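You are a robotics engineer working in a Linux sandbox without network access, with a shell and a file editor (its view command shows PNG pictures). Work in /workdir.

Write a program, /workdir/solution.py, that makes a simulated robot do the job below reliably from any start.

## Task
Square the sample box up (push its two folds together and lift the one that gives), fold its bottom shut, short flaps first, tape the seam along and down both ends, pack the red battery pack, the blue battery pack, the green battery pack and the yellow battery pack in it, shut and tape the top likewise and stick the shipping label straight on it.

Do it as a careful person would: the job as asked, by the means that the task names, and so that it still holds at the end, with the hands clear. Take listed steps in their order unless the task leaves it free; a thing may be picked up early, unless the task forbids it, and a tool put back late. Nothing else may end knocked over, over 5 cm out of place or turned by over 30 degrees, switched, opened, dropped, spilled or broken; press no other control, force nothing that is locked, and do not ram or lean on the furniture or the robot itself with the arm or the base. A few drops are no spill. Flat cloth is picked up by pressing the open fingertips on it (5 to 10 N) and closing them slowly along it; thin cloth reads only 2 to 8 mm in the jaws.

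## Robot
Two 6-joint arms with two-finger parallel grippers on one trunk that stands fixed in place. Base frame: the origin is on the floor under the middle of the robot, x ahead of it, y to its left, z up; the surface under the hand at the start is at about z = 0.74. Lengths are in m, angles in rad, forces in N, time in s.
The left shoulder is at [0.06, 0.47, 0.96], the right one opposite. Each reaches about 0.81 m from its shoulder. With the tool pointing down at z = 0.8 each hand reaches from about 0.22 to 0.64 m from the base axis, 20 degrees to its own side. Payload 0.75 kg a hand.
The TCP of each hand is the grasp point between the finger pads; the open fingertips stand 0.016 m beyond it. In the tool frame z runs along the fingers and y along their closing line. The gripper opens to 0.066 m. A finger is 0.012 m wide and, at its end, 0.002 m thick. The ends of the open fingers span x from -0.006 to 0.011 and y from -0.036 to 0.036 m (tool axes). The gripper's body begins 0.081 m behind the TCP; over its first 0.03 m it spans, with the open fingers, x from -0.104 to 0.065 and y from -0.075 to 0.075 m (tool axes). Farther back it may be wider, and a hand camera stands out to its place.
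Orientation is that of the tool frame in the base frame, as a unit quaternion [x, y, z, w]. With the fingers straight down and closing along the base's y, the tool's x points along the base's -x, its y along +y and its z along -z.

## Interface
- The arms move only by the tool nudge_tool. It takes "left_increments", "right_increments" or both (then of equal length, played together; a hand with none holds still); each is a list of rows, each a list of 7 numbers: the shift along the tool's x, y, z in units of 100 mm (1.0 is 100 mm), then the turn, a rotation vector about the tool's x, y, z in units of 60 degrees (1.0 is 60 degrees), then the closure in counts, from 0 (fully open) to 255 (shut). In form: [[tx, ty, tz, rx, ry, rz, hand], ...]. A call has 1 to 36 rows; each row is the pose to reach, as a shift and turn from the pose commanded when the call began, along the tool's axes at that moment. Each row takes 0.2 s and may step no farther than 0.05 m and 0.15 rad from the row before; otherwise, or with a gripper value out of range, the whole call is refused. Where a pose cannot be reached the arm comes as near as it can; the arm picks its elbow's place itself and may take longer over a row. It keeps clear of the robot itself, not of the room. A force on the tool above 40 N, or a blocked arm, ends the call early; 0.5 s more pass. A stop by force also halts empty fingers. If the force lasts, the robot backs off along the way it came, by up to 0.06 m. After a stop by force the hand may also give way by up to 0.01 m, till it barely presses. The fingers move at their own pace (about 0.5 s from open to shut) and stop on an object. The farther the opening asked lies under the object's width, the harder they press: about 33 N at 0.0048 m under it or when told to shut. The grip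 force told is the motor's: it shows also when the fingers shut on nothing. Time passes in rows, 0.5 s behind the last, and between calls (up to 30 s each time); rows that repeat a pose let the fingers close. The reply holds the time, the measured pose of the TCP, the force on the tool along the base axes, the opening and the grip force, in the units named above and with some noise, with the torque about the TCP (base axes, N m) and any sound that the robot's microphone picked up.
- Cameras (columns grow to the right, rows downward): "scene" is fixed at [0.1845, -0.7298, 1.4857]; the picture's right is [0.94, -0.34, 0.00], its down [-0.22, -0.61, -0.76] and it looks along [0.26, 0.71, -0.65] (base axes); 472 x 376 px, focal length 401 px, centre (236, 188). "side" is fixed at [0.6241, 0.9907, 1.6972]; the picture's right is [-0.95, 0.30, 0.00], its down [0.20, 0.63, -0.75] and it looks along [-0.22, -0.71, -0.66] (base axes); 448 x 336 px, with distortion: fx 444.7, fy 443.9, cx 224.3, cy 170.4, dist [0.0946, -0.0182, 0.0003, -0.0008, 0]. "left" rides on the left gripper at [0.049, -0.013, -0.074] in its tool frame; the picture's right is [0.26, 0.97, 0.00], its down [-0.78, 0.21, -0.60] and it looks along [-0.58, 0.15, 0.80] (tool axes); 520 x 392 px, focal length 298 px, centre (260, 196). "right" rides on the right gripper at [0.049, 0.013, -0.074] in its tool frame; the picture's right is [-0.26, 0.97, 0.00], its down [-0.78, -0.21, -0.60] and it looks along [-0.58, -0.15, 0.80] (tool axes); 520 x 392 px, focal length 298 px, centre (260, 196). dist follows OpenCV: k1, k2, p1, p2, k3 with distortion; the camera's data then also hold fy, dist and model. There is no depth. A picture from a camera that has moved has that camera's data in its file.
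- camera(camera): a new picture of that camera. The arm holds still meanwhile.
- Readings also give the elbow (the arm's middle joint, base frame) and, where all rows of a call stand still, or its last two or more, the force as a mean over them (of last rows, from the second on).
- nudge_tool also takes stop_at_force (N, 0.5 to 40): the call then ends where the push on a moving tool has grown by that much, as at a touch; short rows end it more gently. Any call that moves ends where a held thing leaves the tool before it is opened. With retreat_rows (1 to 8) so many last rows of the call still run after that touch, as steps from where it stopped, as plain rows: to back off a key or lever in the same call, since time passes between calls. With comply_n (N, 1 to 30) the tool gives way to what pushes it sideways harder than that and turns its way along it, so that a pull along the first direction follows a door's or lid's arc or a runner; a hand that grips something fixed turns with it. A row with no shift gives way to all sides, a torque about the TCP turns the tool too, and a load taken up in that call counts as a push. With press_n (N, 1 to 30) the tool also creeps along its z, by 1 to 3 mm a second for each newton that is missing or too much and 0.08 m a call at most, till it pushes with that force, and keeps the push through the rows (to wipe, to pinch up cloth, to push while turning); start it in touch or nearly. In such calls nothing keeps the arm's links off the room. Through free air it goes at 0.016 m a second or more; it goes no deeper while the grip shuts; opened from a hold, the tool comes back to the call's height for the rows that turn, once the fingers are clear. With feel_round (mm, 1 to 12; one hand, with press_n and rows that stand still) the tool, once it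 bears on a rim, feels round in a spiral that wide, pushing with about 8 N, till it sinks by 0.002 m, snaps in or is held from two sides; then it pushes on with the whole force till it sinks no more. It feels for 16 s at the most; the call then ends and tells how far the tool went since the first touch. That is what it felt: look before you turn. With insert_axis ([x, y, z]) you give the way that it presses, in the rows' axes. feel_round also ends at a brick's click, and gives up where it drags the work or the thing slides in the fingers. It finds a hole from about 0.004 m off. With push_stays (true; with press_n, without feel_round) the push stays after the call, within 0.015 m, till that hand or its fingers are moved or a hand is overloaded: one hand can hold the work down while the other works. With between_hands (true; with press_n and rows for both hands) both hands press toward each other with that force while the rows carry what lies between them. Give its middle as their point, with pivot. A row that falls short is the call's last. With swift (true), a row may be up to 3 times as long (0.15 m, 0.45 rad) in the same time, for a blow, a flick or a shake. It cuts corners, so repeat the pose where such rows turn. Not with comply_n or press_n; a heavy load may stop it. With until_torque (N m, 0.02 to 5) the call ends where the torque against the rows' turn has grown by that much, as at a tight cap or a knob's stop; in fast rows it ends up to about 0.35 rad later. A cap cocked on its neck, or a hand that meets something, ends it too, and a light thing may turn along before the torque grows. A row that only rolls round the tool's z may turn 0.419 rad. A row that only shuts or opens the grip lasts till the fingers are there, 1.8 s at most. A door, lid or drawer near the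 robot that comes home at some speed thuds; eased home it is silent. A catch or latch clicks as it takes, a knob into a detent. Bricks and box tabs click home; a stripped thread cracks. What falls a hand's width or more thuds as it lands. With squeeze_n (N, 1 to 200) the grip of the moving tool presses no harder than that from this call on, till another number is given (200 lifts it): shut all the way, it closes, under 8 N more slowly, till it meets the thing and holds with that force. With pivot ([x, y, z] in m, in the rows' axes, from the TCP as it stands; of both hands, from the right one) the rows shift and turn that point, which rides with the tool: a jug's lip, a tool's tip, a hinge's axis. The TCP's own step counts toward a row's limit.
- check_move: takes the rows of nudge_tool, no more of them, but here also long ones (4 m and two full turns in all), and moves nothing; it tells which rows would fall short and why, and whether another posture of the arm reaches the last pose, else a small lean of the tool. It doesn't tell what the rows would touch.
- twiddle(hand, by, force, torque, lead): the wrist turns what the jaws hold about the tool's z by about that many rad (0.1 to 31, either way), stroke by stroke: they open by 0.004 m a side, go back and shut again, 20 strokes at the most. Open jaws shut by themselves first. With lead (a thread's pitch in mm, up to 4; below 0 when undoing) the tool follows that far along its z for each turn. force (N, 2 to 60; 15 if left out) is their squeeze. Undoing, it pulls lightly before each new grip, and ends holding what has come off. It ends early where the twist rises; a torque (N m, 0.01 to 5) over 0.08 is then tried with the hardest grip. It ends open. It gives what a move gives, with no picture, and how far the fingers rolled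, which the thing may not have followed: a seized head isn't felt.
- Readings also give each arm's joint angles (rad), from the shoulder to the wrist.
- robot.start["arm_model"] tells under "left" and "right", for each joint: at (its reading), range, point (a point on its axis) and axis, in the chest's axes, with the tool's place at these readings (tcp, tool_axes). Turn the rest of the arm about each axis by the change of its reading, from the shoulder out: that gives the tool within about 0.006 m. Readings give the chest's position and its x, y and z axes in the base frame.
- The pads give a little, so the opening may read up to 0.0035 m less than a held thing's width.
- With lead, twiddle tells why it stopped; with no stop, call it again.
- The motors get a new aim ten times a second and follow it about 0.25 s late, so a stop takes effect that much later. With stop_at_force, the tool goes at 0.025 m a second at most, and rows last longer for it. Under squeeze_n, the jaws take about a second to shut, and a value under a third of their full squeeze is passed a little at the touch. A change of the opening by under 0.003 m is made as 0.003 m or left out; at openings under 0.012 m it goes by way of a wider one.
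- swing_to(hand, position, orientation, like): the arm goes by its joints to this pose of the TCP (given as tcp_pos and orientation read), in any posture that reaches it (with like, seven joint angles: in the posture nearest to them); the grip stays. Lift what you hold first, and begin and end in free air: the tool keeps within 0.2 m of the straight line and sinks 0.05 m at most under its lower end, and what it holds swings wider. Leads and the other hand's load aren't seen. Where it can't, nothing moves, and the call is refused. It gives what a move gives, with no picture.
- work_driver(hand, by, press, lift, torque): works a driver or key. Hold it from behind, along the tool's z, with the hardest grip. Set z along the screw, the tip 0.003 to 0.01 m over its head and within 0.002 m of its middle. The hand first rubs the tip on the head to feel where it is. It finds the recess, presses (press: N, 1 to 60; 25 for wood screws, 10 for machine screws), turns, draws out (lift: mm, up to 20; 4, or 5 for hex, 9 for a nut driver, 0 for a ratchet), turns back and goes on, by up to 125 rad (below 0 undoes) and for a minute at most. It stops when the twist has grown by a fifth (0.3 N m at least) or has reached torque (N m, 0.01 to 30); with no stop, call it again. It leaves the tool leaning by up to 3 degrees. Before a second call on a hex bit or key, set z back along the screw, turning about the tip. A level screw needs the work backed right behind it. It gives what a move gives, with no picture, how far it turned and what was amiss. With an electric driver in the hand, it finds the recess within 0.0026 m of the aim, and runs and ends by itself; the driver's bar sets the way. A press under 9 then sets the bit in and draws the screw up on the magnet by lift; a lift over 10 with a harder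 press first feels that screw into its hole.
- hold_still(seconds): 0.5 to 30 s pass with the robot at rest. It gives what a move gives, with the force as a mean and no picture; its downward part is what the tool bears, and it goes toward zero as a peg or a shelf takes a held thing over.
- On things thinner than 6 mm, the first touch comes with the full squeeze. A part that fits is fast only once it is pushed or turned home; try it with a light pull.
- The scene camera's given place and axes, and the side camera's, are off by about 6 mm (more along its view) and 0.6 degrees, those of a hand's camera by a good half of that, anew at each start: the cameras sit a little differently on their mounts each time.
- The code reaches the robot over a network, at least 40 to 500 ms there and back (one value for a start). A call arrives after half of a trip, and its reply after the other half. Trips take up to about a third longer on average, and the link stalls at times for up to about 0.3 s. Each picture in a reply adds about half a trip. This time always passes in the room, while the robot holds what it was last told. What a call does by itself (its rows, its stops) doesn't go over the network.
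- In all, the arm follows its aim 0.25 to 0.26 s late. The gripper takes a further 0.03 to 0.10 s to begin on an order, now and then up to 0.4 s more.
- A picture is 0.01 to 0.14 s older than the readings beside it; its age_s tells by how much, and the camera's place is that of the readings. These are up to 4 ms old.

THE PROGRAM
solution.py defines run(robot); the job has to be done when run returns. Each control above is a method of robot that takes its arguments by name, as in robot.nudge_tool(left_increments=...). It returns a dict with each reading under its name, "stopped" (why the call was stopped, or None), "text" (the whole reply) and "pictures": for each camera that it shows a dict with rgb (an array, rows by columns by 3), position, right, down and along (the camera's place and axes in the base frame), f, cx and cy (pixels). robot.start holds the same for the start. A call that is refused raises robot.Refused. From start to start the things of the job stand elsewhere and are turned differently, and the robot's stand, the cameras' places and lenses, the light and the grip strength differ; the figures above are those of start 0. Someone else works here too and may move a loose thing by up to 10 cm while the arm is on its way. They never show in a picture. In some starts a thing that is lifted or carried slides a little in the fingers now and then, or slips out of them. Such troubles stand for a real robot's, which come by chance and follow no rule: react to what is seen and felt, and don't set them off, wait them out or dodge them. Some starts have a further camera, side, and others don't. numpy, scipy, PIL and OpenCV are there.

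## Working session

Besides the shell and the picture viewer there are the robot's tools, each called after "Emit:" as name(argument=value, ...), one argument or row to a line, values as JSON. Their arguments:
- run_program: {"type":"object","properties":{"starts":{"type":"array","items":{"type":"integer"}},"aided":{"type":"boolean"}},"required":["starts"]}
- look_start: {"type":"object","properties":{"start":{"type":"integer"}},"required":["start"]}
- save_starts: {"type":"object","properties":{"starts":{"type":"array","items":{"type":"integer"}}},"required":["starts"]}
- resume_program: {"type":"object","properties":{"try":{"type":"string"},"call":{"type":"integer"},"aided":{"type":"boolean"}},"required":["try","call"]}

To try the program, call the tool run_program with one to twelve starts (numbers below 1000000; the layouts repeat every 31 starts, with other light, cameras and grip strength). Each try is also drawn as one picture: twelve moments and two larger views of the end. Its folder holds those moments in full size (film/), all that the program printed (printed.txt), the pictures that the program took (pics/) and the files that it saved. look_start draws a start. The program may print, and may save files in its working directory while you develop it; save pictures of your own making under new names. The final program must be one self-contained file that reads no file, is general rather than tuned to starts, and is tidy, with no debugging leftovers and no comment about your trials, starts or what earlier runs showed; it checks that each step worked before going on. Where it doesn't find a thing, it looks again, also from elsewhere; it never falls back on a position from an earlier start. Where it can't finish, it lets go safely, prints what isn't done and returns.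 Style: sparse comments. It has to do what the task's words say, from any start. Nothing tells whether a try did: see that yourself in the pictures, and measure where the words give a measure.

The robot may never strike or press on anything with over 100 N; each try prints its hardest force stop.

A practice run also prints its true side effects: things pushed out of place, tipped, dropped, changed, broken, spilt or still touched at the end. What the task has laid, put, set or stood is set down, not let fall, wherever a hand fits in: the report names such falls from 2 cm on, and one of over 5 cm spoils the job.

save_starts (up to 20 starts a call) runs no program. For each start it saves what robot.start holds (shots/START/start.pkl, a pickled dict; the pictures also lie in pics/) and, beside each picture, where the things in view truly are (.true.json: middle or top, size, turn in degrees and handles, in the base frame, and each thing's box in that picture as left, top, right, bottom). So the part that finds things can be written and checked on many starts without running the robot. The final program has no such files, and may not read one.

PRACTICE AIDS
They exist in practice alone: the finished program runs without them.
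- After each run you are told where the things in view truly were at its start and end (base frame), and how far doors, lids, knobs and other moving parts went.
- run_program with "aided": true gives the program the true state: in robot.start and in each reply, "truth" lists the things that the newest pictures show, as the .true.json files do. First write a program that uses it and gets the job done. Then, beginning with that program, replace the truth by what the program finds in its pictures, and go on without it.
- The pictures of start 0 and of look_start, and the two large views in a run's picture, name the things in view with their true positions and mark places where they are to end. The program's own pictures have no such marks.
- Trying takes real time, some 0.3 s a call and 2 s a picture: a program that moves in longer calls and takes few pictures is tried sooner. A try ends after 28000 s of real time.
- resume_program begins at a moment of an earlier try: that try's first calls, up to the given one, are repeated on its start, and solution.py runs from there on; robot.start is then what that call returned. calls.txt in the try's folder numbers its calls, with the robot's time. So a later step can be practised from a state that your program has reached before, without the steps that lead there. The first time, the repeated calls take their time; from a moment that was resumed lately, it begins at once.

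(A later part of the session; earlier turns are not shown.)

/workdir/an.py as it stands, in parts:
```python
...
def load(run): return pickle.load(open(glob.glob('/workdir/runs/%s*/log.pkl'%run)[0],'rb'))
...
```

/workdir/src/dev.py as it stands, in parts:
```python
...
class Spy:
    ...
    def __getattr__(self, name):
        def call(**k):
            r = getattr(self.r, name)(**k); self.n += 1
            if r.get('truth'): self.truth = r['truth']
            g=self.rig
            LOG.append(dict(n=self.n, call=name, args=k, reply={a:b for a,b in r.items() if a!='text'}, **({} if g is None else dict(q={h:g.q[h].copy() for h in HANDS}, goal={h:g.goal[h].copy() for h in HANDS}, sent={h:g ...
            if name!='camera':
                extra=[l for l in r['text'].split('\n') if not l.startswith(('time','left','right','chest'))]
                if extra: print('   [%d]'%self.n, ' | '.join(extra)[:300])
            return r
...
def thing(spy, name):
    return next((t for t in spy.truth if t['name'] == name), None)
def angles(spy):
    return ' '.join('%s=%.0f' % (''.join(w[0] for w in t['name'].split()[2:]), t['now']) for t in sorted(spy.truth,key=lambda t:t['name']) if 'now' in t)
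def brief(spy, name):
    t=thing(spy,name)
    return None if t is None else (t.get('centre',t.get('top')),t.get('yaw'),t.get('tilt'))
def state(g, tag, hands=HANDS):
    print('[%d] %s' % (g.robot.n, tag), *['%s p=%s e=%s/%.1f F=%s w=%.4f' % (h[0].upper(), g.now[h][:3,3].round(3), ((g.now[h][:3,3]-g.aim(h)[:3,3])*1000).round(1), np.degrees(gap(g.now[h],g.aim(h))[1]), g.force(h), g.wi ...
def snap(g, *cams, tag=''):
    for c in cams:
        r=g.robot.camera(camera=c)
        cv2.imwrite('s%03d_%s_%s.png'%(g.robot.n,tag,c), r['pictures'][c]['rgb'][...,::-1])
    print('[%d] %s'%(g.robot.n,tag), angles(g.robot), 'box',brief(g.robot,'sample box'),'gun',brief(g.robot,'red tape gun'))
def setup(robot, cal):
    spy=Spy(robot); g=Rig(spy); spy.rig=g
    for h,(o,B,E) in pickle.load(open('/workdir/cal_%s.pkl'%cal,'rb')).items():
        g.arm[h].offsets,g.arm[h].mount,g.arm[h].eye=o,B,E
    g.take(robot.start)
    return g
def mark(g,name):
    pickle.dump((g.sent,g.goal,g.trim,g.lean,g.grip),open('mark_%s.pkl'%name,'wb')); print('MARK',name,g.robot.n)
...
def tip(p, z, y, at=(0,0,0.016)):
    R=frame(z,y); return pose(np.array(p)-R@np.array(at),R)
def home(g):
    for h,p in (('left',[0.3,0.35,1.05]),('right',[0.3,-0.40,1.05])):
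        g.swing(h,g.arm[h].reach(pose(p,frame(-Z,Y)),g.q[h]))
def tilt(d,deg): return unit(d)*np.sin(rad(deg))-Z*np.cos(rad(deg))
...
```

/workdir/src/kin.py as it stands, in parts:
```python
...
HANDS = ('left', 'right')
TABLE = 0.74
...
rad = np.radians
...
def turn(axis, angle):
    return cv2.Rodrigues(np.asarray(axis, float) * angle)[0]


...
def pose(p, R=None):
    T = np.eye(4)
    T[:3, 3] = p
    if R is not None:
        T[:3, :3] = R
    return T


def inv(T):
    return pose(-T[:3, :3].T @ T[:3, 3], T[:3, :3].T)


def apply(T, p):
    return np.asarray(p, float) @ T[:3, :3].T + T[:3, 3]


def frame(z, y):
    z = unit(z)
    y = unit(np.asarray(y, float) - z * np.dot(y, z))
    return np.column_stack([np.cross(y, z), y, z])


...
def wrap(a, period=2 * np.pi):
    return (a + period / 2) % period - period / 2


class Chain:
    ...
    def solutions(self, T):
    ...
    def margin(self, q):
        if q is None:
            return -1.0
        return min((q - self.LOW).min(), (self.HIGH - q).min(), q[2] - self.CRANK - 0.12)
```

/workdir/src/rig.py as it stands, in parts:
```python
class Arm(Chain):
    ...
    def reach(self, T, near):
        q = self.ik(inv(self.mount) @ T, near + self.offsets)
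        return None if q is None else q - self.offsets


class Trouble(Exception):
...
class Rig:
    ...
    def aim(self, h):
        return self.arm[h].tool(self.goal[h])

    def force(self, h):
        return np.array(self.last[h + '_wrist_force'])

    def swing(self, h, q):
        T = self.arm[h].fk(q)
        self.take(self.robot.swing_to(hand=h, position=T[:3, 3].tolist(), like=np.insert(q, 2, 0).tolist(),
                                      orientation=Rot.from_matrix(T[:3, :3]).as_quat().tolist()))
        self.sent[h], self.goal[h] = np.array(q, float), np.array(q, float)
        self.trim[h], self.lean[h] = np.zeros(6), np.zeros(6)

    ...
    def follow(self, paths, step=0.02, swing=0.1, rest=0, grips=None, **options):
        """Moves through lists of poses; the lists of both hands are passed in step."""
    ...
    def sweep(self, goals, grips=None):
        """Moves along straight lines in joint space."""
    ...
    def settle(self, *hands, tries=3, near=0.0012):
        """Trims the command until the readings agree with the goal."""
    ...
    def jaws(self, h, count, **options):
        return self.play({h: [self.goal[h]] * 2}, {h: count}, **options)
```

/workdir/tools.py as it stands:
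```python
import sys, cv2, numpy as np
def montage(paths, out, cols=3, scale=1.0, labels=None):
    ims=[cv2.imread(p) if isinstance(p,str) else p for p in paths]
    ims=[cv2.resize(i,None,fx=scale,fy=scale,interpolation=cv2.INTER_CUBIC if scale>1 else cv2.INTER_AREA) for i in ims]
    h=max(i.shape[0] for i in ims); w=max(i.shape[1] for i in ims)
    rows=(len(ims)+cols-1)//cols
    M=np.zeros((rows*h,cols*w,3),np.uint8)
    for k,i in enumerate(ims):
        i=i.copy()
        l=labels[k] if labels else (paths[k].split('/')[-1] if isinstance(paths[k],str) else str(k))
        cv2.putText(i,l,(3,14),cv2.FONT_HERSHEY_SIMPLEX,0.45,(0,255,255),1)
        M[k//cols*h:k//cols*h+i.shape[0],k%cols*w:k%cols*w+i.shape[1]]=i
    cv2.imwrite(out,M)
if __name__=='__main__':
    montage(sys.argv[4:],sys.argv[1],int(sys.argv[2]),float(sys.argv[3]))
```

```bash
cd /workdir && sed -i "s/if not l.startswith(('time','left','right','chest'))/if not l.startswith(('time','left','right','chest','stops so far'))/" src/dev.py && grep -v "stops so far: [0-9]*, the hardest at [0-9]* N$" runs/009_start0/printed.txt | cut -c1-230 | head -60; python3 tools.py v/a.png 4 0.9 runs/009_start0/s0*.png
```

```text
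[8] press R p=[ 0.432 -0.166  0.772] e=[1.3 1.5 8.9]/0.3 F=[-6.4 -5.8 16.8] w=0.0660
[9] drag R p=[ 0.434 -0.13   0.772] e=[18.5 -4.6  8.9]/2.0 F=[-1.3 -6.5 10.9] w=0.0660
[11] dragged bbf=0 btf=0 bw=178 fbf=0 ftf=0 lbf=0 ltf=0 lw=2 box ([0.412, -0.056, 0.742], -72.0, 0) gun ([0.44, -0.45, 0.769], 6.0, 0)
== vertR [ 0.412  -0.0556  0.74  ]
[20] down L p=[0.378 0.068 0.757] e=[ 1.8 -0.8  1.8]/0.3 F=[-0.2 -0.5  3.5] w=0.0000 R p=[ 0.503 -0.322  0.759] e=[ 0.5 -1.   3.2]/0.3 F=[-6.9 -4.6 14.6] w=0.0000
   [21] stops so far: 1, the hardest at 40 N | stopped in row 7 (left hand): the force on the tool passed its limit at 40 N (the readings are from after the stop); the commanded pose is now the measured one
stopped: stopped in row 7 (left hand): the force on the tool passed its limit at 40 N (the readings are from after the stop); the commanded pose is now the measured one
[21] push L p=[0.382 0.059 0.757] e=[0. 0. 0.]/0.0 F=[ 1.7 -4.3  2. ] w=0.0000 R p=[ 0.503 -0.321  0.76 ] e=[0. 0. 0.]/0.0 F=[-0.7  0.2  1. ] w=0.0000
bbf=0 btf=0 bw=178 fbf=0 ftf=0 lbf=0 ltf=0 lw=2
[23] vertR bbf=0 btf=0 bw=178 ftf=0 lbf=0 ltf=0 lw=2 rw=2 box ([0.415, -0.067, 0.742], -72.0, 0) gun ([0.44, -0.45, 0.769], 6.0, 0)
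[24] lift L p=[0.385 0.056 0.757] e=[-0.4 17.4  2.1]/2.4 F=[-14.1  23.   19.9] w=0.0002 R p=[ 0.499 -0.312  0.765] e=[  6.9 -22.1  -5.8]/2.1 F=[ 5.5 -6.5 -2.7] w=0.0000
btf=0 bw=178 fbf=0 ftf=0 lbf=0 ltf=0 lw=2 rw=2 ([0.414, -0.057, 0.744], -73.0, 1)
[25] lift L p=[0.385 0.056 0.757] e=[-0.3 17.2  2.2]/2.4 F=[-13.6  22.   19.7] w=0.0005 R p=[ 0.498 -0.312  0.78 ] e=[  6.  -21.9  -6.4]/1.7 F=[ 4.9 -5.4 -1.8] w=0.0000
btf=0 bw=178 fbf=0 ftf=0 lbf=0 ltf=0 lw=2 rw=2 ([0.414, -0.058, 0.748], -73.0, 3)
[26] lift L p=[0.385 0.056 0.757] e=[-0.3 17.1  2.2]/2.4 F=[-14.4  23.4  19.9] w=0.0007 R p=[ 0.496 -0.311  0.798] e=[  3.7 -21.1  -8.3]/1.5 F=[ 2.2 -5.9 -2.1] w=0.0000
btf=0 bw=178 fbf=0 ftf=0 lbf=0 ltf=0 lw=2 rw=2 ([0.413, -0.058, 0.753], -73.0, 6)
[27] vertR btf=0 bw=178 ftf=0 lbf=0 ltf=0 lw=2 rbf=0 rw=2 box ([0.413, -0.058, 0.753], -73.0, 6) gun ([0.44, -0.45, 0.769], 6.0, 0)
== vertL [ 0.4143 -0.0563  0.74  ]
[38] down L p=[0.383 0.066 0.757] e=[ 2.9 -3.5  1.8]/1.0 F=[ 3.5 -4.5  4. ] w=0.0000 R p=[ 0.501 -0.326  0.759] e=[ 0.8 -3.4  3.1]/0.2 F=[-10.9  -7.3  22.6] w=0.0000
   [39] stops so far: 2, the hardest at 40 N | stopped in row 8 (left hand): the force on the tool passed its limit at 40 N (the readings are from after the stop); the commanded pose is now the measured one
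stopped: stopped in row 8 (left hand): the force on the tool passed its limit at 40 N (the readings are from after the stop); the commanded pose is now the measured one
[39] push L p=[0.385 0.062 0.757] e=[0. 0. 0.]/0.0 F=[-3.3  3.8  7.7] w=0.0017 R p=[ 0.5   -0.326  0.76 ] e=[0. 0. 0.]/0.0 F=[-2.1 -0.5  1.2] w=0.0000
bw=178 fbf=0 ftf=0 lbf=0 ltf=0 lw=2 rbf=0 rw=2
[41] vertL bw=178 fbf=0 ftf=0 lbf=0 ltf=0 lw=2 rbf=0 rw=2 box ([0.414, -0.057, 0.742], -73.0, 0) gun ([0.44, -0.45, 0.769], 6.0, 0)
[42] lift L p=[0.391 0.041 0.77 ] e=[1.5 2.3 0. ]/0.2 F=[-1.9  2.9  1.1] w=0.0000 R p=[ 0.497 -0.303  0.759] e=[  6.  -11.1   3. ]/1.2 F=[ 0.2 -6.9 11.1] w=0.0000
btf=0 bw=178 fbf=0 ftf=0 lbf=0 ltf=0 lw=2 rbf=0 rw=2 ([0.411, -0.048, 0.742], -73.0, 0)
[43] lift L p=[0.389 0.041 0.778] e=[-0.3  3.  -6.7]/1.0 F=[ 0.2  0.  -1.7] w=0.0000 R p=[ 0.497 -0.303  0.759] e=[  6.  -11.2   3.1]/1.2 F=[-0.1 -4.8  8.6] w=0.0000
btf=0 bw=178 fbf=0 ftf=0 lbf=0 ltf=0 lw=2 rbf=0 rw=2 ([0.411, -0.048, 0.742], -73.0, 0)
[44] lift L p=[0.39  0.04  0.799] e=[ 0.5  2.  -5.6]/0.4 F=[ 1.3 -1.3 -1.3] w=0.0000 R p=[ 0.497 -0.303  0.759] e=[  6.  -11.1   3.1]/1.2 F=[-1.  -4.9  8.3] w=0.0000
btf=0 bw=178 fbf=0 ftf=0 lbf=0 ltf=0 lw=2 rbf=0 rw=2 ([0.411, -0.048, 0.742], -73.0, 0)
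[45] vertL btf=0 bw=178 fbf=0 ftf=0 lbf=0 ltf=0 lw=2 rw=2 box ([0.411, -0.048, 0.742], -73.0, 0) gun ([0.44, -0.45, 0.769], 6.0, 0)
== pokeR [ 0.4008 -0.0313  0.74  ]
   [51] stops so far: 3, the hardest at 51 N | stopped in row 1 (right hand): the force on the tool passed its limit at 51 N (the readings are from after the stop); the commanded pose is now the measured one
stopped: stopped in row 1 (right hand): the force on the tool passed its limit at 51 N (the readings are from after the stop); the commanded pose is now the measured one
   [54] stops so far: 4, the hardest at 52 N | stopped in row 1 (right hand): the force on the tool passed its limit at 52 N (the readings are from after the stop); the commanded pose is now the measured one
stopped: stopped in row 1 (right hand): the force on the tool passed its limit at 52 N (the readings are from after the stop); the commanded pose is now the measured one
[54] down L p=[0.374 0.087 0.768] e=[0. 0. 0.]/0.0 F=[-0.1  0.7  4.6] w=0.0000 R p=[ 0.484 -0.302  0.779] e=[0. 0. 0.]/0.0 F=[-2.1  0.3  4. ] w=0.0000
[55] push L p=[0.386 0.067 0.762] e=[ 5.7 -0.8  7.3]/1.3 F=[-3.3  5.   9. ] w=0.0000 R p=[ 0.488 -0.292  0.778] e=[ 22.5 -18.5  17.8]/4.2 F=[ 0.3 -8.1 26.2] w=0.0000
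btf=0 bw=178 fbf=0 ftf=0 lbf=0 ltf=-0 lw=2 rw=2
[57] pokeR btf=0 bw=178 fbf=0 ftf=0 lbf=0 ltf=-0 lw=2 rtf=-0 rw=2 box ([0.407, -0.04, 0.742], -76.0, 0) gun None
[58] lift L p=[0.386 0.066 0.762] e=[ 5.7 -1.6  7.4]/1.3 F=[-2.9  5.   9.1] w=0.0000 R p=[ 0.472 -0.278  0.778] e=[ 6.6 -4.7  3.4]/1.7 F=[ 5.7 -0.2  3.4] w=0.0000
bbf=0 btf=0 bw=178 ftf=0 lbf=0 ltf=-0 lw=2 rtf=-0 rw=2 ([0.407, -0.041, 0.742], -76.0, 0)
[59] lift L p=[0.386 0.066 0.762] e=[ 5.8 -1.8  7.4]/1.3 F=[-1.6  3.7  8.4] w=0.0000 R p=[ 0.464 -0.277  0.784] e=[-1.1 -3.  -6. ]/0.2 F=[ 2.3  0.3 -2.1] w=0.0000
bbf=0 btf=0 bw=178 ftf=0 lbf=0 ltf=-0 lw=2 rtf=-0 rw=2 ([0.407, -0.041, 0.742], -76.0, 0)
[60] lift L p=[0.386 0.066 0.762] e=[ 5.9 -1.9  7.5]/1.4 F=[-1.9  3.9  8.7] w=0.0000 R p=[ 0.464 -0.277  0.805] e=[-1.3 -3.1 -4.9]/0.4 F=[ 1.9  0.3 -1.7] w=0.0000
bbf=0 btf=0 bw=178 ftf=0 lbf=0 ltf=-0 lw=2 rtf=-0 rw=2 ([0.407, -0.041, 0.742], -76.0, 0)
[61] pokeR bbf=0 btf=0 bw=178 lbf=0 ltf=-0 lw=2 rbf=0 rtf=-0 rw=2 box ([0.407, -0.041, 0.742], -76.0, 0) gun None
== pokeL [ 0.3941 -0.0217  0.74  ]
   [67] stops so far: 5, the hardest at 52 N | stopped in row 1 (right hand): the force on the tool passed its limit at 40 N (the readings are from after the stop); the commanded pose is now the measured one
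stopped: stopped in row 1 (right hand): the force on the tool passed its limit at 40 N (the readings are from after the stop); the commanded pose is now the measured one
[71] down L p=[0.372 0.101 0.765] e=[ 1.2 -8.5 10. ]/1.4 F=[ 0.3 -3.3  9. ] w=0.0000 R p=[ 0.467 -0.298  0.776] e=[10.3 -0.1 16.5]/2.1 F=[-5.  -1.  26.6] w=0.0000
[72] push L p=[0.379 0.083 0.762] e=[1.5 5.4 6.9]/0.4 F=[-11.7  15.2  23.3] w=0.0000 R p=[ 0.46  -0.275  0.77 ] e=[ 9.6 -9.   9.7]/1.3 F=[-4.1 -6.4 21.9] w=0.0000
btf=0 bw=178 ftf=0 lbf=0 ltf=-0 lw=2 rbf=0 rtf=0 rw=2
[74] pokeL btf=0 bw=178 ftf=0 lbf=0 ltf=-0 lw=2 rbf=0 rtf=0 rw=2 box ([0.398, -0.026, 0.742], -78.0, 0) gun None
[75] lift L p=[0.379 0.082 0.77 ] e=[ 2.2  4.1 -0.4]/0.5 F=[0.7 0.2 3.7] w=0.0000 R p=[ 0.46  -0.275  0.765] e=[ 9.7 -9.2  5.4]/1.4 F=[ 1.  -5.3 14.6] w=0.0000
btf=0 bw=178 ftf=0 lbf=0 ltf=-0 lw=2 rbf=0 rtf=0 rw=2 ([0.399, -0.026, 0.746], -79.0, 2)
[76] lift L p=[0.375 0.085 0.776] e=[-2.   7.  -9.3]/1.1 F=[ 1.1 -2.  -2. ] w=0.0000 R p=[ 0.46  -0.275  0.765] e=[ 9.7 -9.   5.4]/1.5 F=[ 0.8 -6.  15. ] w=0.0000
bbf=0 btf=0 bw=178 lbf=0 ltf=-0 lw=2 rbf=0 rtf=0 rw=2 ([0.398, -0.026, 0.746], -79.0, 2)
[77] lift L p=[0.374 0.085 0.795] e=[-2.8  6.7 -9.9]/1.2 F=[ 0.7 -1.4 -2. ] w=0.0000 R p=[ 0.46  -0.275  0.765] e=[ 9.7 -9.   5.4]/1.5 F=[ 1.4 -5.3 16.1] w=0.0000
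bbf=0 btf=0 bw=178 lbf=0 ltf=-0 lw=2 rbf=0 rtf=0 rw=2 ([0.398, -0.026, 0.746], -79.0, 2)
```

View /workdir/v/a.png

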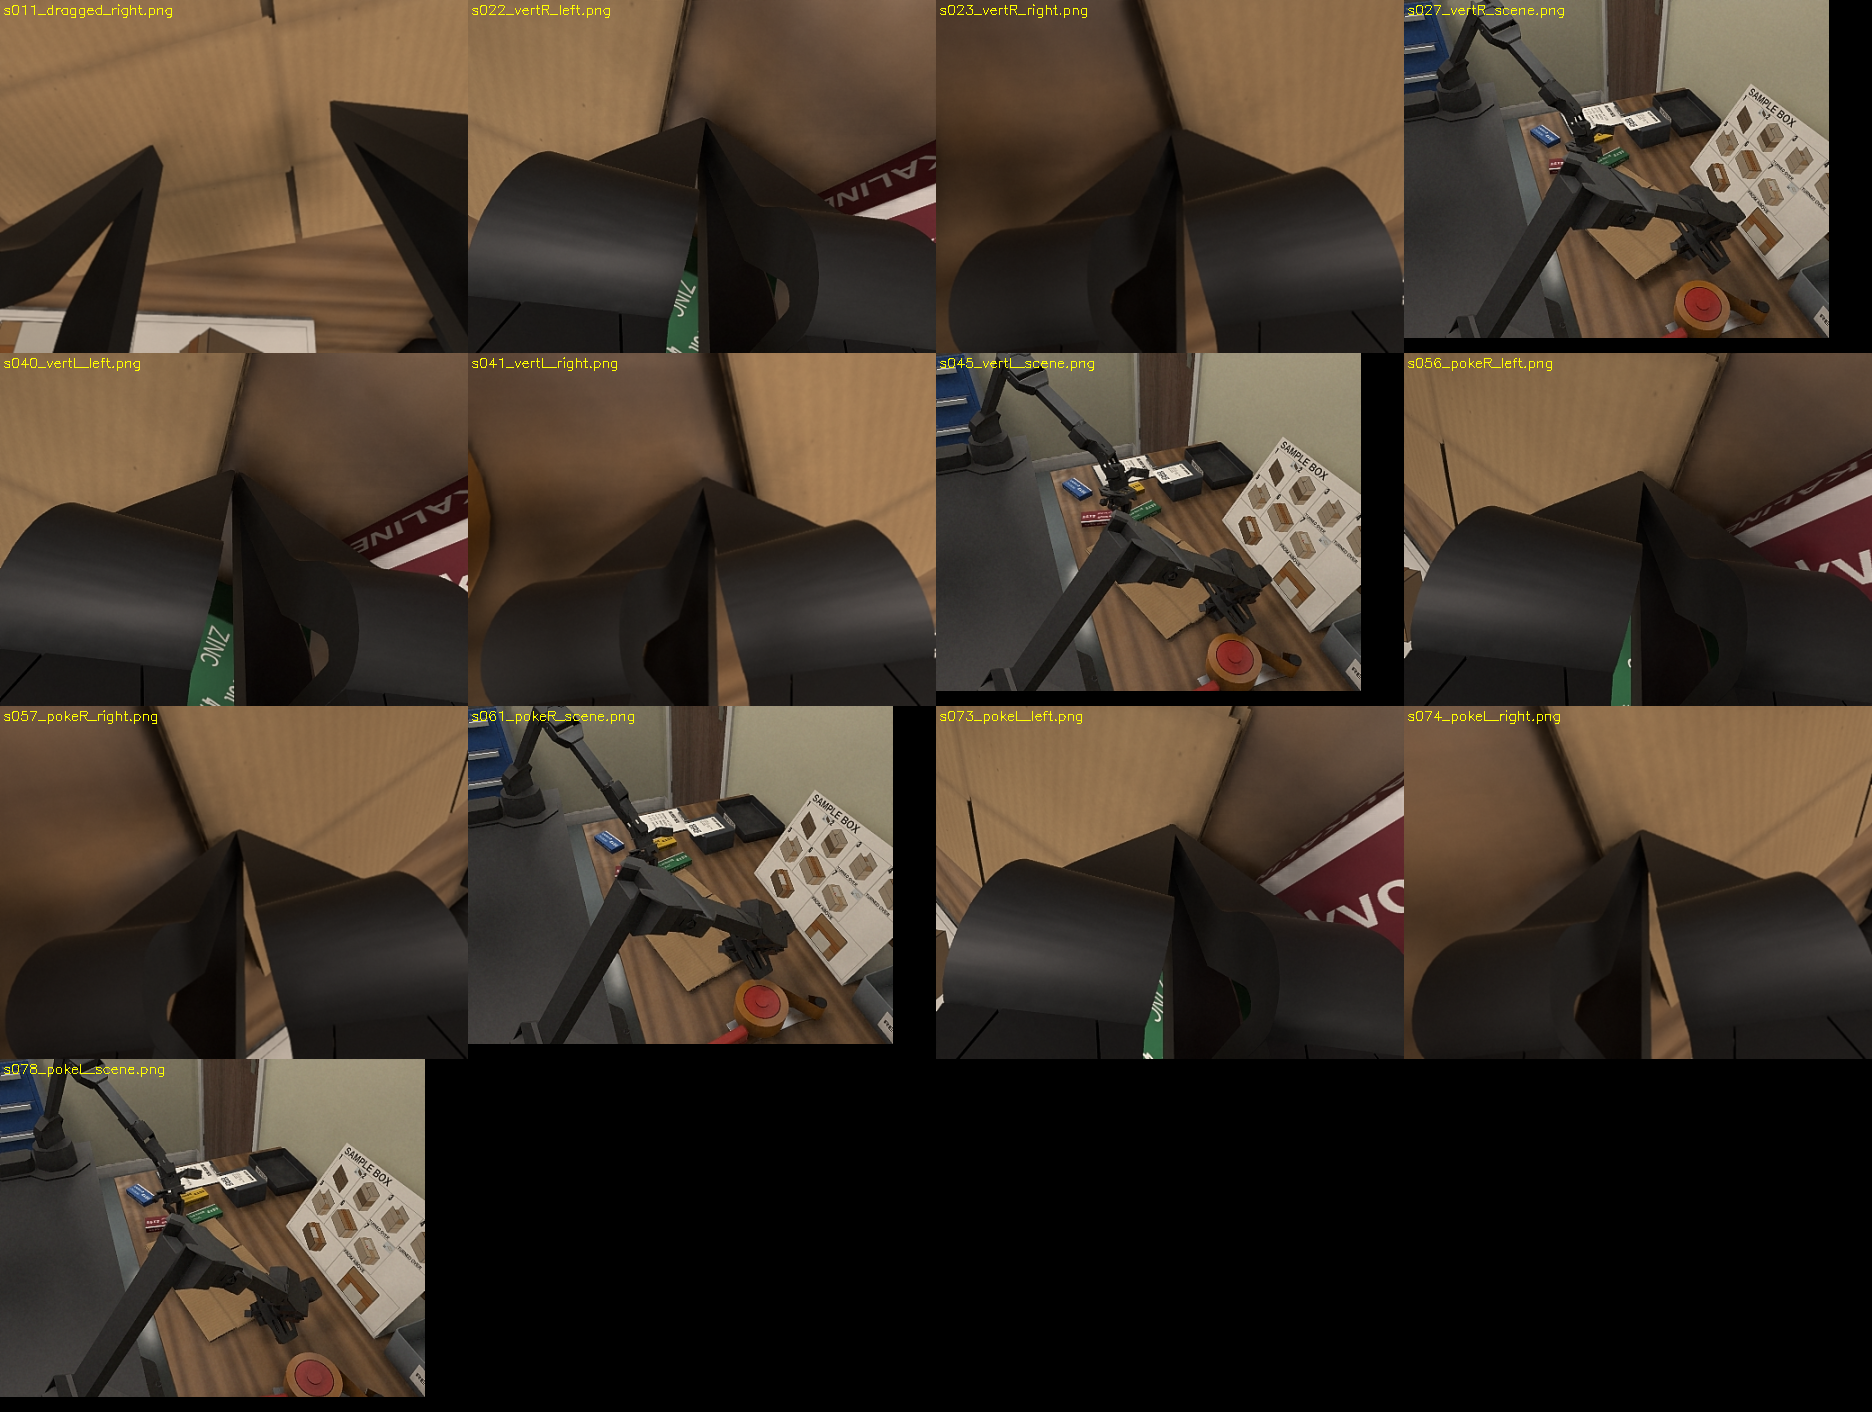

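```bash
cd /workdir && cat >> src/dev.py <<'EOF'
def things(g,name): return [t for t in g.robot.truth if t['name']==name]
def dirof(deg): return np.array([np.cos(rad(deg)),np.sin(rad(deg)),0])
def natural(d): return d if d[1]>0 else -d
def boxpose(g):
    t=thing(g.robot,'sample box inside'); a=rad(t['yaw']); s=np.array([np.cos(a),np.sin(a),0]); u=np.cross(Z,s)
    c=np.array(t['top'])+0.04*u; c[2]=TABLE
    return c,s,u
def best(g,h,Ts):
    arm=g.arm[h]; c=[]
    for T in Ts:
        for q in arm.solutions(inv(arm.mount)@T):
            q=q-arm.offsets
            if arm.margin(q)>0.05: c.append((np.abs(q-g.goal[h])@[1,1,1,1.5,1,0.5]-2*min(arm.margin(q),0.5),q))
    if not c: raise Trouble('no posture %s %s'%(h,Ts[0][:3,3]))
    return min(c,key=lambda e:e[0])[1]
FLIP=pose([0,0,0],turn(Z,np.pi))
def up(T,d): return pose(T[:3,3]+Z*d,T[:3,:3])
def shift(T,v): return pose(T[:3,3]+v,T[:3,:3])
EOF
cat > src/e6.py <<'EOF'
def carry(g,h,a,ya,b,yb):
    A=tip(a,-Z,dirof(ya+90)); g.sweep({h:best(g,h,[up(A,0.1),up(A,0.1)@FLIP])},{h:0})
    R=g.aim(h)[:3,:3]; A=pose(A[:3,3],R)
    g.follow({h:up(A,0.03)}); g.settle(h); g.follow({h:A},step=0.01); g.jaws(h,255); state(g,'grip',[h])
    B=pose(np.array(b)+Z*0.016,turn(Z,rad(wrap(yb-ya,180)))@R)
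    g.follow({h:[up(A,0.07),up(B,0.05),up(B,0.01)]}); g.settle(h); state(g,'held',[h]); g.follow({h:B},step=0.005); g.jaws(h,0); g.follow({h:up(B,0.08)})
def feel(g,h,p,z,y):
    T=tip(np.array(p)+Z*0.008,z,y,(0.004,0,0.016)); g.sweep({h:best(g,h,[up(T,0.06)])},{h:255}); g.follow({h:T}); g.settle(h)
    out=[]
    for k in range(1,8):
        g.follow({h:up(T,-0.002*k)}); out.append('%.1f/%.0f'%((apply(g.now[h],[0.004,0,0.016])[2]-p[2])*1000,g.force(h)[2]))
        if g.force(h)[2]>9: break
    print('feel',h,z.round(2),y.round(1),*out); g.follow({h:up(T,0.06)})
def main(robot):
    g=setup(robot,0); c,s,u=boxpose(g); home(g)
    carry(g,'left',[0.334,0.134,0.745],167,[0.301,0.311,0.765],-67)
    carry(g,'left',[0.473,0.112,0.745],18,[0.46,0.237,0.765],10)
    for z,y in ((-Z,Y),(tilt(-Y,35),Y),(tilt(X,35),Y)): feel(g,'left',[0.38,0.1,0.74],z,y)
    g.sweep({'left':tip([0.35,0.3,0.95],-Z,Y)})
    p=c+s*0.075; q=np.array([0.41,-0.055,0.74])
    g.sweep({'right':tip(p+Z*0.06,-Z,-s)}); g.follow({'right':tip(p+Z*0.02,-Z,-s)}); g.settle('right')
    g.follow({'right':tip(p+Z*0.008,-Z,-s)},step=0.005); state(g,'press',['right'])
    g.follow({'right':tip(q+Z*0.008,-Z,Y)},step=0.01); state(g,'drag',['right'])
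    g.follow({'right':tip(q+Z*0.08,-Z,Y)})
    for z,y in ((-Z,Y),(tilt(Y,35),Y),(tilt(X,35),Y)): feel(g,'right',[0.33,-0.29,0.74],z,y)
    g.sweep({'right':tip([0.35,-0.3,0.95],-Z,Y)})
    snap(g,'side','scene',tag='ready'); mark(g,'ready')
EOF
cat > mk.sh <<'EOF'
#!/bin/bash
cd /workdir; cat src/kin.py src/rig.py src/dev.py "$@" > solution.py; python3 -m py_compile solution.py
EOF
chmod +x mk.sh; ./mk.sh src/e6.py
```

```text
(no output)
```

Emit:
run_program(
  starts=[0],
  aided=true,
)

```text
start 0: the program ran to its end; ended at 163 s after 98 calls; force stops 0; side effects: none; picture: runs/010_start0/film.png
truly, at the start (base frame, m): sample box middle [0.406, -0.097, 0.742], turned -71.0 degrees; battery pack middle [0.334, 0.134, 0.75], turned 167.0 degrees; sample box inside top [0.368, -0.11, 0.818], turned -71.0 degrees; battery pack middle [0.301, 0.311, 0.75], turned -67.0 degrees; battery pack middle [0.473, 0.112, 0.75], turned 18.0 degrees; battery pack middle [0.46, 0.237, 0.75], turned 10.0 degrees; shipping label middle [0.607, 0.198, 0.815], turned -85.0 degrees; sample box left bottom flap middle [0.319, -0.09, 0.748], turned to 0.0 degrees (shut 90.0, open 0.0); sample box front bottom flap middle [0.327, -0.124, 0.742], turned to 0.0 degrees (shut 90.0, open 0.0); sample box left wall middle [0.395, -0.064, 0.748], turned to 2.0 degrees (shut 90.0, open 0.0); sample box left top flap middle [0.47, -0.038, 0.748], turned to 0.0 degrees (shut 90.0, open 0.0); clipboard middle [0.5, 0.375, 0.746], turned -88.0 degrees; sample box back bottom flap middle [0.375, -0.266, 0.751], turned to 0.0 degrees (shut 90.0, open 0.0); sample box front top flap middle [0.485, -0.07, 0.742], turned to 0.0 degrees (shut 90.0, open 0.0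); sample box back wall middle [0.454, -0.239, 0.751], turned to 178.0 degrees (shut 90.0, open 0.0); label feeder middle [0.633, 0.2, 0.777], turned -85.0 degrees
truly, at the end (base frame, m): sample box middle [0.416, 0.015, 0.742], turned -85.0 degrees; battery pack middle [0.299, 0.316, 0.77], turned 113.0 degrees; sample box inside top [0.377, 0.012, 0.818], turned -85.0 degrees; battery pack middle [0.301, 0.311, 0.75], turned -67.0 degrees; battery pack middle [0.459, 0.237, 0.77], turned 10.0 degrees; battery pack middle [0.46, 0.237, 0.75], turned 10.0 degrees; shipping label middle [0.607, 0.198, 0.815], turned -85.0 degrees; sample box right bottom flap middle [0.351, -0.176, 0.744], turned to -0.0 degrees (shut 90.0, open 0.0); sample box back bottom flap middle [0.344, -0.141, 0.751], turned to 0.0 degrees (shut 90.0, open 0.0); sample box right wall middle [0.431, -0.17, 0.744], turned to 2.0 degrees (shut 90.0, open 0.0); sample box back wall middle [0.428, -0.134, 0.751], turned to 178.0 degrees (shut 90.0, open 0.0); red tape gun middle [0.44, -0.45, 0.769], turned 6.0 degrees; sample box back top flap middle [0.512, -0.128, 0.751], turned to 0.0 degrees (shut 90.0, open 0.0); clipboard middle [0.5, 0.375, 0.746], turned -88.0 degrees; sample box front bottom flap middle [0.332, 0.008, 0.742], turned to 0.1 degrees (shut 90.0, open 0.0); sample box left bottom flap middle [0.334, 0.044, 0.748], turned to 0.0 degrees (shut 90.0, open 0.0)
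truly, parts that move: sample box left bottom flap turns from 90 (shut) to 0 (open) degrees: 0 at the start, 0 to 0 on the way, 0 at the end; sample box front bottom flap turns from 90 (shut) to 0 (open) degrees: 0 at the start, 0 to 0.1 on the way, 0.1 at the end; sample box left wall turns from 90 (shut) to 0 (open) degrees: 2 at the start, 2 to 2 on the way, 2 at the end; sample box left top flap turns from 90 (shut) to 0 (open) degrees: 0 at the start, 0 to 0 on the way, 0 at the end; sample box back bottom flap turns from 90 (shut) to 0 (open) degrees: 0 at the start, 0 to 0 on the way, 0 at the end; sample box front top flap turns from 90 (shut) to 0 (open) degrees: 0 at the start, 0 to 0.1 on the way, 0.1 at the end; sample box back wall turns from 90 (shut) to 0 (open) degrees: 178 at the start, 178 to 178 on the way, 178 at the end; sample box back top flap turns from 90 (shut) to 0 (open) degrees: 0 at the start, 0 to 0 on the way, 0 at the end
[9] grip L p=[0.338 0.13  0.77 ] e=[ 3.5 -4.4  8.6]/1.6 F=[1.1 0.4 7. ] w=0.0504
[12] held L p=[0.301 0.312 0.791] e=[ 0.2  0.9 -0.3]/0.2 F=[ 0.   0.4 -1.6] w=0.0504
[22] grip L p=[0.475 0.11  0.764] e=[ 2.  -1.8  2.8]/0.8 F=[-0.9  1.9  2.4] w=0.0504
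[26] held L p=[0.459 0.238 0.79 ] e=[-0.8  0.8 -1.1]/0.3 F=[-0.4 -0.2 -1. ] w=0.0504
feel left [-0. -0. -1.] [0. 1. 0.] 6.0/0 5.6/0 3.8/2 1.8/1 1.3/5 1.3/8 1.3/11
feel left [-0.   -0.57 -0.82] [0. 1. 0.] 6.5/1 5.0/2 3.2/2 2.0/5 1.9/8 1.9/13
feel left [ 0.57  0.   -0.82] [0. 1. 0.] 5.5/1 4.6/3 4.5/5 4.5/8 4.5/14
[72] press R p=[ 0.432 -0.167  0.772] e=[2.  1.3 8.1]/0.8 F=[-5.4 -3.3 13.1] w=0.0660
[73] drag R p=[ 0.424 -0.061  0.772] e=[13.5 -5.6  7.6]/1.5 F=[-1.7 -6.7  7.9] w=0.0660
feel right [-0. -0. -1.] [0. 1. 0.] 5.4/0 4.9/9 4.9/14
feel right [ 0.    0.57 -0.82] [0. 1. 0.] 7.0/1 6.7/0 5.3/7 5.2/13
feel right [ 0.57  0.   -0.82] [0. 1. 0.] 7.9/11
Traceback (most recent call last):
  File "solution.py", line 280, in run
    try: main(robot)
         ~~~~^^^^^^^
  File "solution.py", line 340, in main
    g.sweep({'right':tip([0.35,-0.3,0.95],-Z,Y)})
    ~~~~~~~^^^^^^^^^^^^^^^^^^^^^^^^^^^^^^^^^^^^^^
  File "solution.py", line 219, in sweep
    goals = {h: q if np.ndim(q) == 1 else self.track(h, [q])[0] for h, q in goals.items()}
                                          ~~~~~~~~~~^^^^^^^^
  File "solution.py", line 202, in track
    raise Trouble('the %s hand cannot reach %s %s' % (h, T[:3, 3].round(3), q))
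<run_path>.Trouble: the right hand cannot reach [ 0.35  -0.3    0.966] [ 0.5467 -0.0252  1.9401  3.1075 -1.2228 -2.6138]
```

```bash
cd /workdir && python3 - <<'EOF'
import pickle
c=pickle.load(open('cal_0.pkl','rb'))
for h,d in (('left',0.0013),('right',0.0049)):
    o,B,E=c[h]; print(h,B[:3,3],E[:3,3]); B[2,3]-=d; E[2,3]-=d
pickle.dump(c,open('cal_0.pkl','wb'))
import re
s=open('src/dev.py').read()
s=s.replace("g.swing(h,g.arm[h].reach(pose(p,frame(-Z,Y)),g.q[h]))","g.swing(h,g.arm[h].reach(pose(p,frame(-Z,Y)),np.array([0,0,1.5,0,1.5,0])))")
s=s.replace("-2*min(arm.margin(q),0.5),q))","-2*min(arm.margin(q),0.5)+1.5*abs(q[3]),q))")
open('src/dev.py','w').write(s)
EOF
cat > src/e7.py <<'EOF'
def main(robot):
    g=setup(robot,0); home(g); snap(g,'side','scene',tag='ready')
    for hR in (0.0105,0.008):
        c,s,u=boxpose(g); print('==',hR,c)
        def L(d,z): return tip(c+s*(d-0.11)+Z*z,tilt(s,35),-s,(0.004,-0.001,0.016))
        def R(d,z): return tip(c+s*(0.26-d)+Z*z,tilt(-s,35),-s,(0.004,0.001,0.016))
        g.sweep({'left':L(-0.01,0.08),'right':R(-0.015,0.08)},{'left':255,'right':255})
        g.follow({'left':L(-0.005,0.012),'right':R(-0.015,0.02)}); g.settle(*HANDS)
        g.follow({'left':L(-0.005,-0.001),'right':R(-0.01,hR)},step=0.004); g.settle('right'); state(g,'down')
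        g.follow({'right':R(0.015,hR)},step=0.004); state(g,'push'); print(angles(g.robot))
        g.follow({'right':R(0.045,hR)},step=0.004); state(g,'push'); print(angles(g.robot))
        snap(g,'left','right',tag='poke')
        for z in (0.01,0.025,0.05):
            g.follow({'right':R(0.045,hR+z)},step=0.004); state(g,'lift',['right']); print(angles(g.robot),brief(g.robot,'sample box'))
        snap(g,'scene',tag='poke')
        if thing(g.robot,'sample box left wall')['now']>4: return
        g.follow({'right':R(0.02,hR)},step=0.005)
        g.follow({'left':[L(-0.01,0.01),L(-0.015,0.08)],'right':[R(-0.015,hR),R(-0.015,0.08)]},step=0.01)
    home(g); snap(g,'side','scene',tag='ready')
    c,s,u=boxpose(g)
    P=tip(c-s*0.04+Z*0.006,-Z,-s)
    def S(d,z,t=55): return tip(c+s*0.10+u*(d-0.1195)+Z*z,tilt(u,t),-Z,(0.004,0.033,0.016))
    def S2(d,z,t=55): return tip(c+s*0.10+u*(d-0.1195)+Z*z,tilt(u,t),Z,(0.004,-0.033,0.016))
    q=best(g,'right',[S(-0.015,0.08)]); print(q)
    g.sweep({'left':up(P,0.06),'right':q},{'left':0,'right':0})
    g.follow({'left':up(P,0.02),'right':S(-0.015,0.02)}); g.settle(*HANDS)
    g.follow({'left':P,'right':S(-0.01,0.006)},step=0.004); g.settle('right'); state(g,'down'); snap(g,'right','side',tag='spat')
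    for d,z in ((0.01,0.006),(0.025,0.006),(0.03,0.02),(0.04,0.04)):
        g.follow({'right':S(d,z)},step=0.004); state(g,'in',['right']); print(angles(g.robot),brief(g.robot,'sample box'))
    snap(g,'right','side',tag='spat')
    g.follow({'left':up(P,0.08)}); snap(g,'right','side','scene',tag='free')
    g.follow({'right':S(0.05,0.07)},step=0.004); snap(g,'right','side','scene',tag='free')
EOF
./mk.sh src/e7.py; tail -3 runs/010_start0/calls.txt | cut -c1-200
```

```text
left [ 0.00272587 -0.00292518  0.00353999] [ 0.04763752 -0.01216149 -0.07273071]
right [-0.00233207 -0.00682323  0.00533757] [ 0.0503242   0.01029631 -0.07293267]
96 160.0 s nudge_tool
97 161.2 s nudge_tool
98 163.1 s nudge_tool
```

Emit:
resume_program(
  try="010_start0",
  call=98,
  aided=true,
)

```text
start 0: the program ran to its end; ended at 228 s after 38 calls; force stops 0; side effects: order is still touched; order right is still touched; order back is still touched; order rechargeable is still touched; picture: runs/011_start0/film.png
truly, at the start (base frame, m): sample box middle [0.406, -0.097, 0.742], turned -71.0 degrees; battery pack middle [0.334, 0.134, 0.75], turned 167.0 degrees; sample box inside top [0.368, -0.11, 0.818], turned -71.0 degrees; battery pack middle [0.301, 0.311, 0.75], turned -67.0 degrees; battery pack middle [0.473, 0.112, 0.75], turned 18.0 degrees; battery pack middle [0.46, 0.237, 0.75], turned 10.0 degrees; shipping label middle [0.607, 0.198, 0.815], turned -85.0 degrees; sample box left bottom flap middle [0.319, -0.09, 0.748], turned to 0.0 degrees (shut 90.0, open 0.0); sample box front bottom flap middle [0.327, -0.124, 0.742], turned to 0.0 degrees (shut 90.0, open 0.0); sample box left wall middle [0.395, -0.064, 0.748], turned to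 2.0 degrees (shut 90.0, open 0.0); sample box left top flap middle [0.47, -0.038, 0.748], turned to 0.0 degrees (shut 90.0, open 0.0); clipboard middle [0.5, 0.375, 0.746], turned -88.0 degrees; sample box back bottom flap middle [0.375, -0.266, 0.751], turned to 0.0 degrees (shut 90.0, open 0.0); sample box front top flap middle [0.485, -0.07, 0.742], turned to 0.0 degrees (shut 90.0, open 0.0); sample box back wall middle [0.454, -0.239, 0.751], turned to 178.0 degrees (shut 90.0, open 0.0); label feeder middle [0.633, 0.2, 0.777], turned -85.0 degrees
truly, at the end (base frame, m): sample box middle [0.417, 0.073, 0.742], turned -83.0 degrees; battery pack middle [0.299, 0.316, 0.77], turned 113.0 degrees; sample box inside top [0.377, 0.068, 0.819], turned -83.0 degrees; battery pack middle [0.301, 0.311, 0.75], turned -67.0 degrees; battery pack middle [0.487, 0.239, 0.77], turned 9.0 degrees; battery pack middle [0.474, 0.238, 0.75], turned 11.0 degrees; shipping label middle [0.607, 0.198, 0.815], turned -85.0 degrees; sample box left wall middle [0.412, 0.113, 0.772], turned to 20.3 degrees (shut 90.0, open 0.0); sample box right wall middle [0.439, -0.107, 0.768], turned to 20.3 degrees (shut 90.0, open 0.0); sample box left top flap middle [0.491, 0.122, 0.772], turned to 0.0 degrees (shut 90.0, open 0.0); sample box back wall middle [0.434, -0.067, 0.797], turned to 159.7 degrees (shut 90.0, open 0.0); sample box left bottom flap middle [0.332, 0.103, 0.772], turned to 0.0 degrees (shut 90.0, open 0.0); sample box right bottom flap middle [0.359, -0.117, 0.768], turned to -0.0 degrees (shut 90.0, open 0.0); sample box front top flap middle [0.5, 0.083, 0.742], turned to 0.1 degrees (shut 90.0, open 0.0); sample box back top flap middle [0.517, -0.057, 0.797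], turned to 0.0 degrees (shut 90.0, open 0.0); sample box back bottom flap middle [0.351, -0.077, 0.797], turned to 0.0 degrees (shut 90.0, open 0.0)
truly, parts that move: sample box left bottom flap turns from 90 (shut) to 0 (open) degrees: 0 at the start, 0 to 0 on the way, 0 at the end; sample box front bottom flap turns from 90 (shut) to 0 (open) degrees: 0 at the start, 0 to 0.1 on the way, 0.1 at the end; sample box left wall turns from 90 (shut) to 0 (open) degrees: 2 at the start, 2 to 20.3 on the way, 20.3 at the end; sample box left top flap turns from 90 (shut) to 0 (open) degrees: 0 at the start, 0 to 0 on the way, 0 at the end; sample box back bottom flap turns from 90 (shut) to 0 (open) degrees: 0 at the start, 0 to 0 on the way, 0 at the end; sample box front top flap turns from 90 (shut) to 0 (open) degrees: 0 at the start, 0 to 0.1 on the way, 0.1 at the end; sample box back wall turns from 90 (shut) to 0 (open) degrees: 178 at the start, 159.7 to 178 on the way, 159.7 at the end; sample box back top flap turns from 90 (shut) to 0 (open) degrees: 0 at the start, 0 to 0 on the way, 0 at the end
=[ 0.443 -0.239  0.762] e=[-0.3 -0.7 -1. ]/0.4 F=[-1.7 -1.6  1.4] w=0.0000
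btf=0 bw=178 fbf=0 ftf=0 lbf=0 ltf=0 lw=2 rbf=-0 rw=2
[15] push L p=[0.417 0.135 0.764] e=[ 6.9 -5.  12.1]/2.0 F=[-4.4  2.9 18.5] w=0.0000 R p=[ 0.439 -0.208  0.762] e=[-1.1  0.2 -0.8]/0.4 F=[-1.8 -2.   0.9] w=0.0000
btf=0 bw=178 fbf=0 ftf=0 lbf=0 ltf=0 lw=2 rbf=-0 rw=2
[17] poke btf=0 bw=178 fbf=0 ftf=0 lbf=0 ltf=0 lw=2 rbf=-0 rw=2 box ([0.411, 0.062, 0.742], -85.0, 0) gun None
[18] lift R p=[ 0.44  -0.207  0.769] e=[-0.9  1.  -3.6]/0.4 F=[ 2.3  0.8 -2.4] w=0.0000
btf=0 bw=178 fbf=0 ftf=0 lbf=0 ltf=0 lw=2 rbf=-0 rw=2 ([0.411, 0.062, 0.742], -85.0, 0)
[19] lift R p=[ 0.44  -0.207  0.784] e=[-0.6  1.3 -4.5]/0.5 F=[ 1.9  0.8 -1.9] w=0.0000
btf=0 bw=178 fbf=0 ftf=0 lbf=0 ltf=0 lw=2 rbf=-0 rw=2 ([0.411, 0.062, 0.742], -85.0, 0)
[20] lift R p=[ 0.438 -0.207  0.809] e=[-2.7  1.3 -4.2]/0.8 F=[ 1.4  0.7 -1.5] w=0.0000
btf=0 bw=178 fbf=0 ftf=0 lbf=0 ltf=0 lw=2 rbf=-0 rw=2 ([0.411, 0.062, 0.742], -85.0, 0)
[21] poke btf=0 bw=178 fbf=0 ftf=0 lbf=0 ltf=0 lw=2 rbf=-0 rw=2 box ([0.411, 0.062, 0.742], -85.0, 0) gun None
== 0.008 [0.4118 0.0625 0.74  ]
[30] down L p=[0.405 0.186 0.753] e=[-0.3 -1.   1.5]/0.3 F=[-8.4  5.  13.4] w=0.0000 R p=[ 0.441 -0.215  0.76 ] e=[ 0.8  0.8 -0.1]/0.5 F=[-1.  -1.   0.8] w=0.0000
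[31] push L p=[0.41  0.189 0.753] e=[4.6 1.8 1.8]/0.8 F=[-3.7  2.6 10. ] w=0.0000 R p=[ 0.444 -0.202  0.76 ] e=[  6.1 -10.4  -0.9]/1.1 F=[-2.5 -6.2  2.5] w=0.0000
bbf=0 btf=0 bw=178 ftf=0 lbf=0 ltf=0 lw=2 rbf=-0 rw=2
[32] push L p=[0.412 0.193 0.753] e=[7.3 5.2 1.2]/1.1 F=[-7.2  8.1 15.4] w=0.0000 R p=[ 0.458 -0.197  0.758] e=[ 22.4 -35.6  -2.2]/3.8 F=[ -3.3 -17.7   7.5] w=0.0000
bbf=0 btf=0 bw=178 ftf=0 lbf=0 ltf=0 lw=2 rbf=-0 rw=2
[34] poke bbf=0 btf=0 bw=178 ftf=0 lbf=0 ltf=0 lw=2 rbf=-0 rw=2 box ([0.418, 0.073, 0.742], -82.0, 0) gun None
[35] lift R p=[ 0.457 -0.196  0.759] e=[ 21.5 -34.9 -11.1]/3.8 F=[  3.5 -13.9  -2.6] w=0.0000
bbf=0 btf=0 bw=178 ftf=0 lbf=0 ltf=0 lw=2 rbf=-0 rw=2 ([0.418, 0.073, 0.742], -82.0, 0)
[36] lift R p=[ 0.457 -0.194  0.776] e=[ 21.1 -33.   -9.1]/3.6 F=[  3.2 -13.3  -1.3] w=0.0000
bbf=0 btf=0 bw=171 ftf=0 lbf=0 ltf=0 lw=9 rbf=-0 rw=9 ([0.418, 0.073, 0.742], -82.0, 0)
[37] lift R p=[ 0.453 -0.187  0.805] e=[ 17.3 -25.9  -5.2]/2.5 F=[  3.1 -10.    0.1] w=0.0000
bbf=0 btf=0 bw=160 ftf=0 lbf=0 ltf=0 lw=20 rbf=-0 rw=20 ([0.417, 0.073, 0.742], -83.0, 0)
[38] poke bbf=0 btf=0 bw=160 ftf=0 lbf=0 ltf=0 lw=20 rbf=-0 rw=20 box ([0.417, 0.073, 0.742], -83.0, 0) gun None
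```

```bash
cd /workdir && head -8 runs/011_start0/printed.txt | cut -c1-230; python3 tools.py v/a.png 3 1.0 runs/011_start0/s01[67]*.png runs/011_start0/s021*.png runs/011_start0/s03*.png
```

```text
[4] ready bbf=0 bw=178 lbf=0 lw=2 rbf=-0 rw=2 box ([0.416, 0.015, 0.742], -85.0, 0) gun ([0.44, -0.45, 0.769], 6.0, 0)
== 0.0105 [0.4168 0.0155 0.74  ]
[13] down L p=[0.416 0.136 0.764] e=[ 6.3 -4.3 12.4]/1.7 F=[-6.9  4.  20.9] w=0.0000 R p=[ 0.447 -0.262  0.764] e=[1.7 0.7 0.8]/0.5 F=[-1.2 -1.4  1.1] w=0.0000
[14] push L p=[0.417 0.136 0.764] e=[ 6.8 -4.8 12.4]/1.8 F=[-4.4  3.  19. ] w=0.0000 R p=[ 0.443 -0.239  0.762] e=[-0.3 -0.7 -1. ]/0.4 F=[-1.7 -1.6  1.4] w=0.0000
btf=0 bw=178 fbf=0 ftf=0 lbf=0 ltf=0 lw=2 rbf=-0 rw=2
[15] push L p=[0.417 0.135 0.764] e=[ 6.9 -5.  12.1]/2.0 F=[-4.4  2.9 18.5] w=0.0000 R p=[ 0.439 -0.208  0.762] e=[-1.1  0.2 -0.8]/0.4 F=[-1.8 -2.   0.9] w=0.0000
btf=0 bw=178 fbf=0 ftf=0 lbf=0 ltf=0 lw=2 rbf=-0 rw=2
[17] poke btf=0 bw=178 fbf=0 ftf=0 lbf=0 ltf=0 lw=2 rbf=-0 rw=2 box ([0.411, 0.062, 0.742], -85.0, 0) gun None
```

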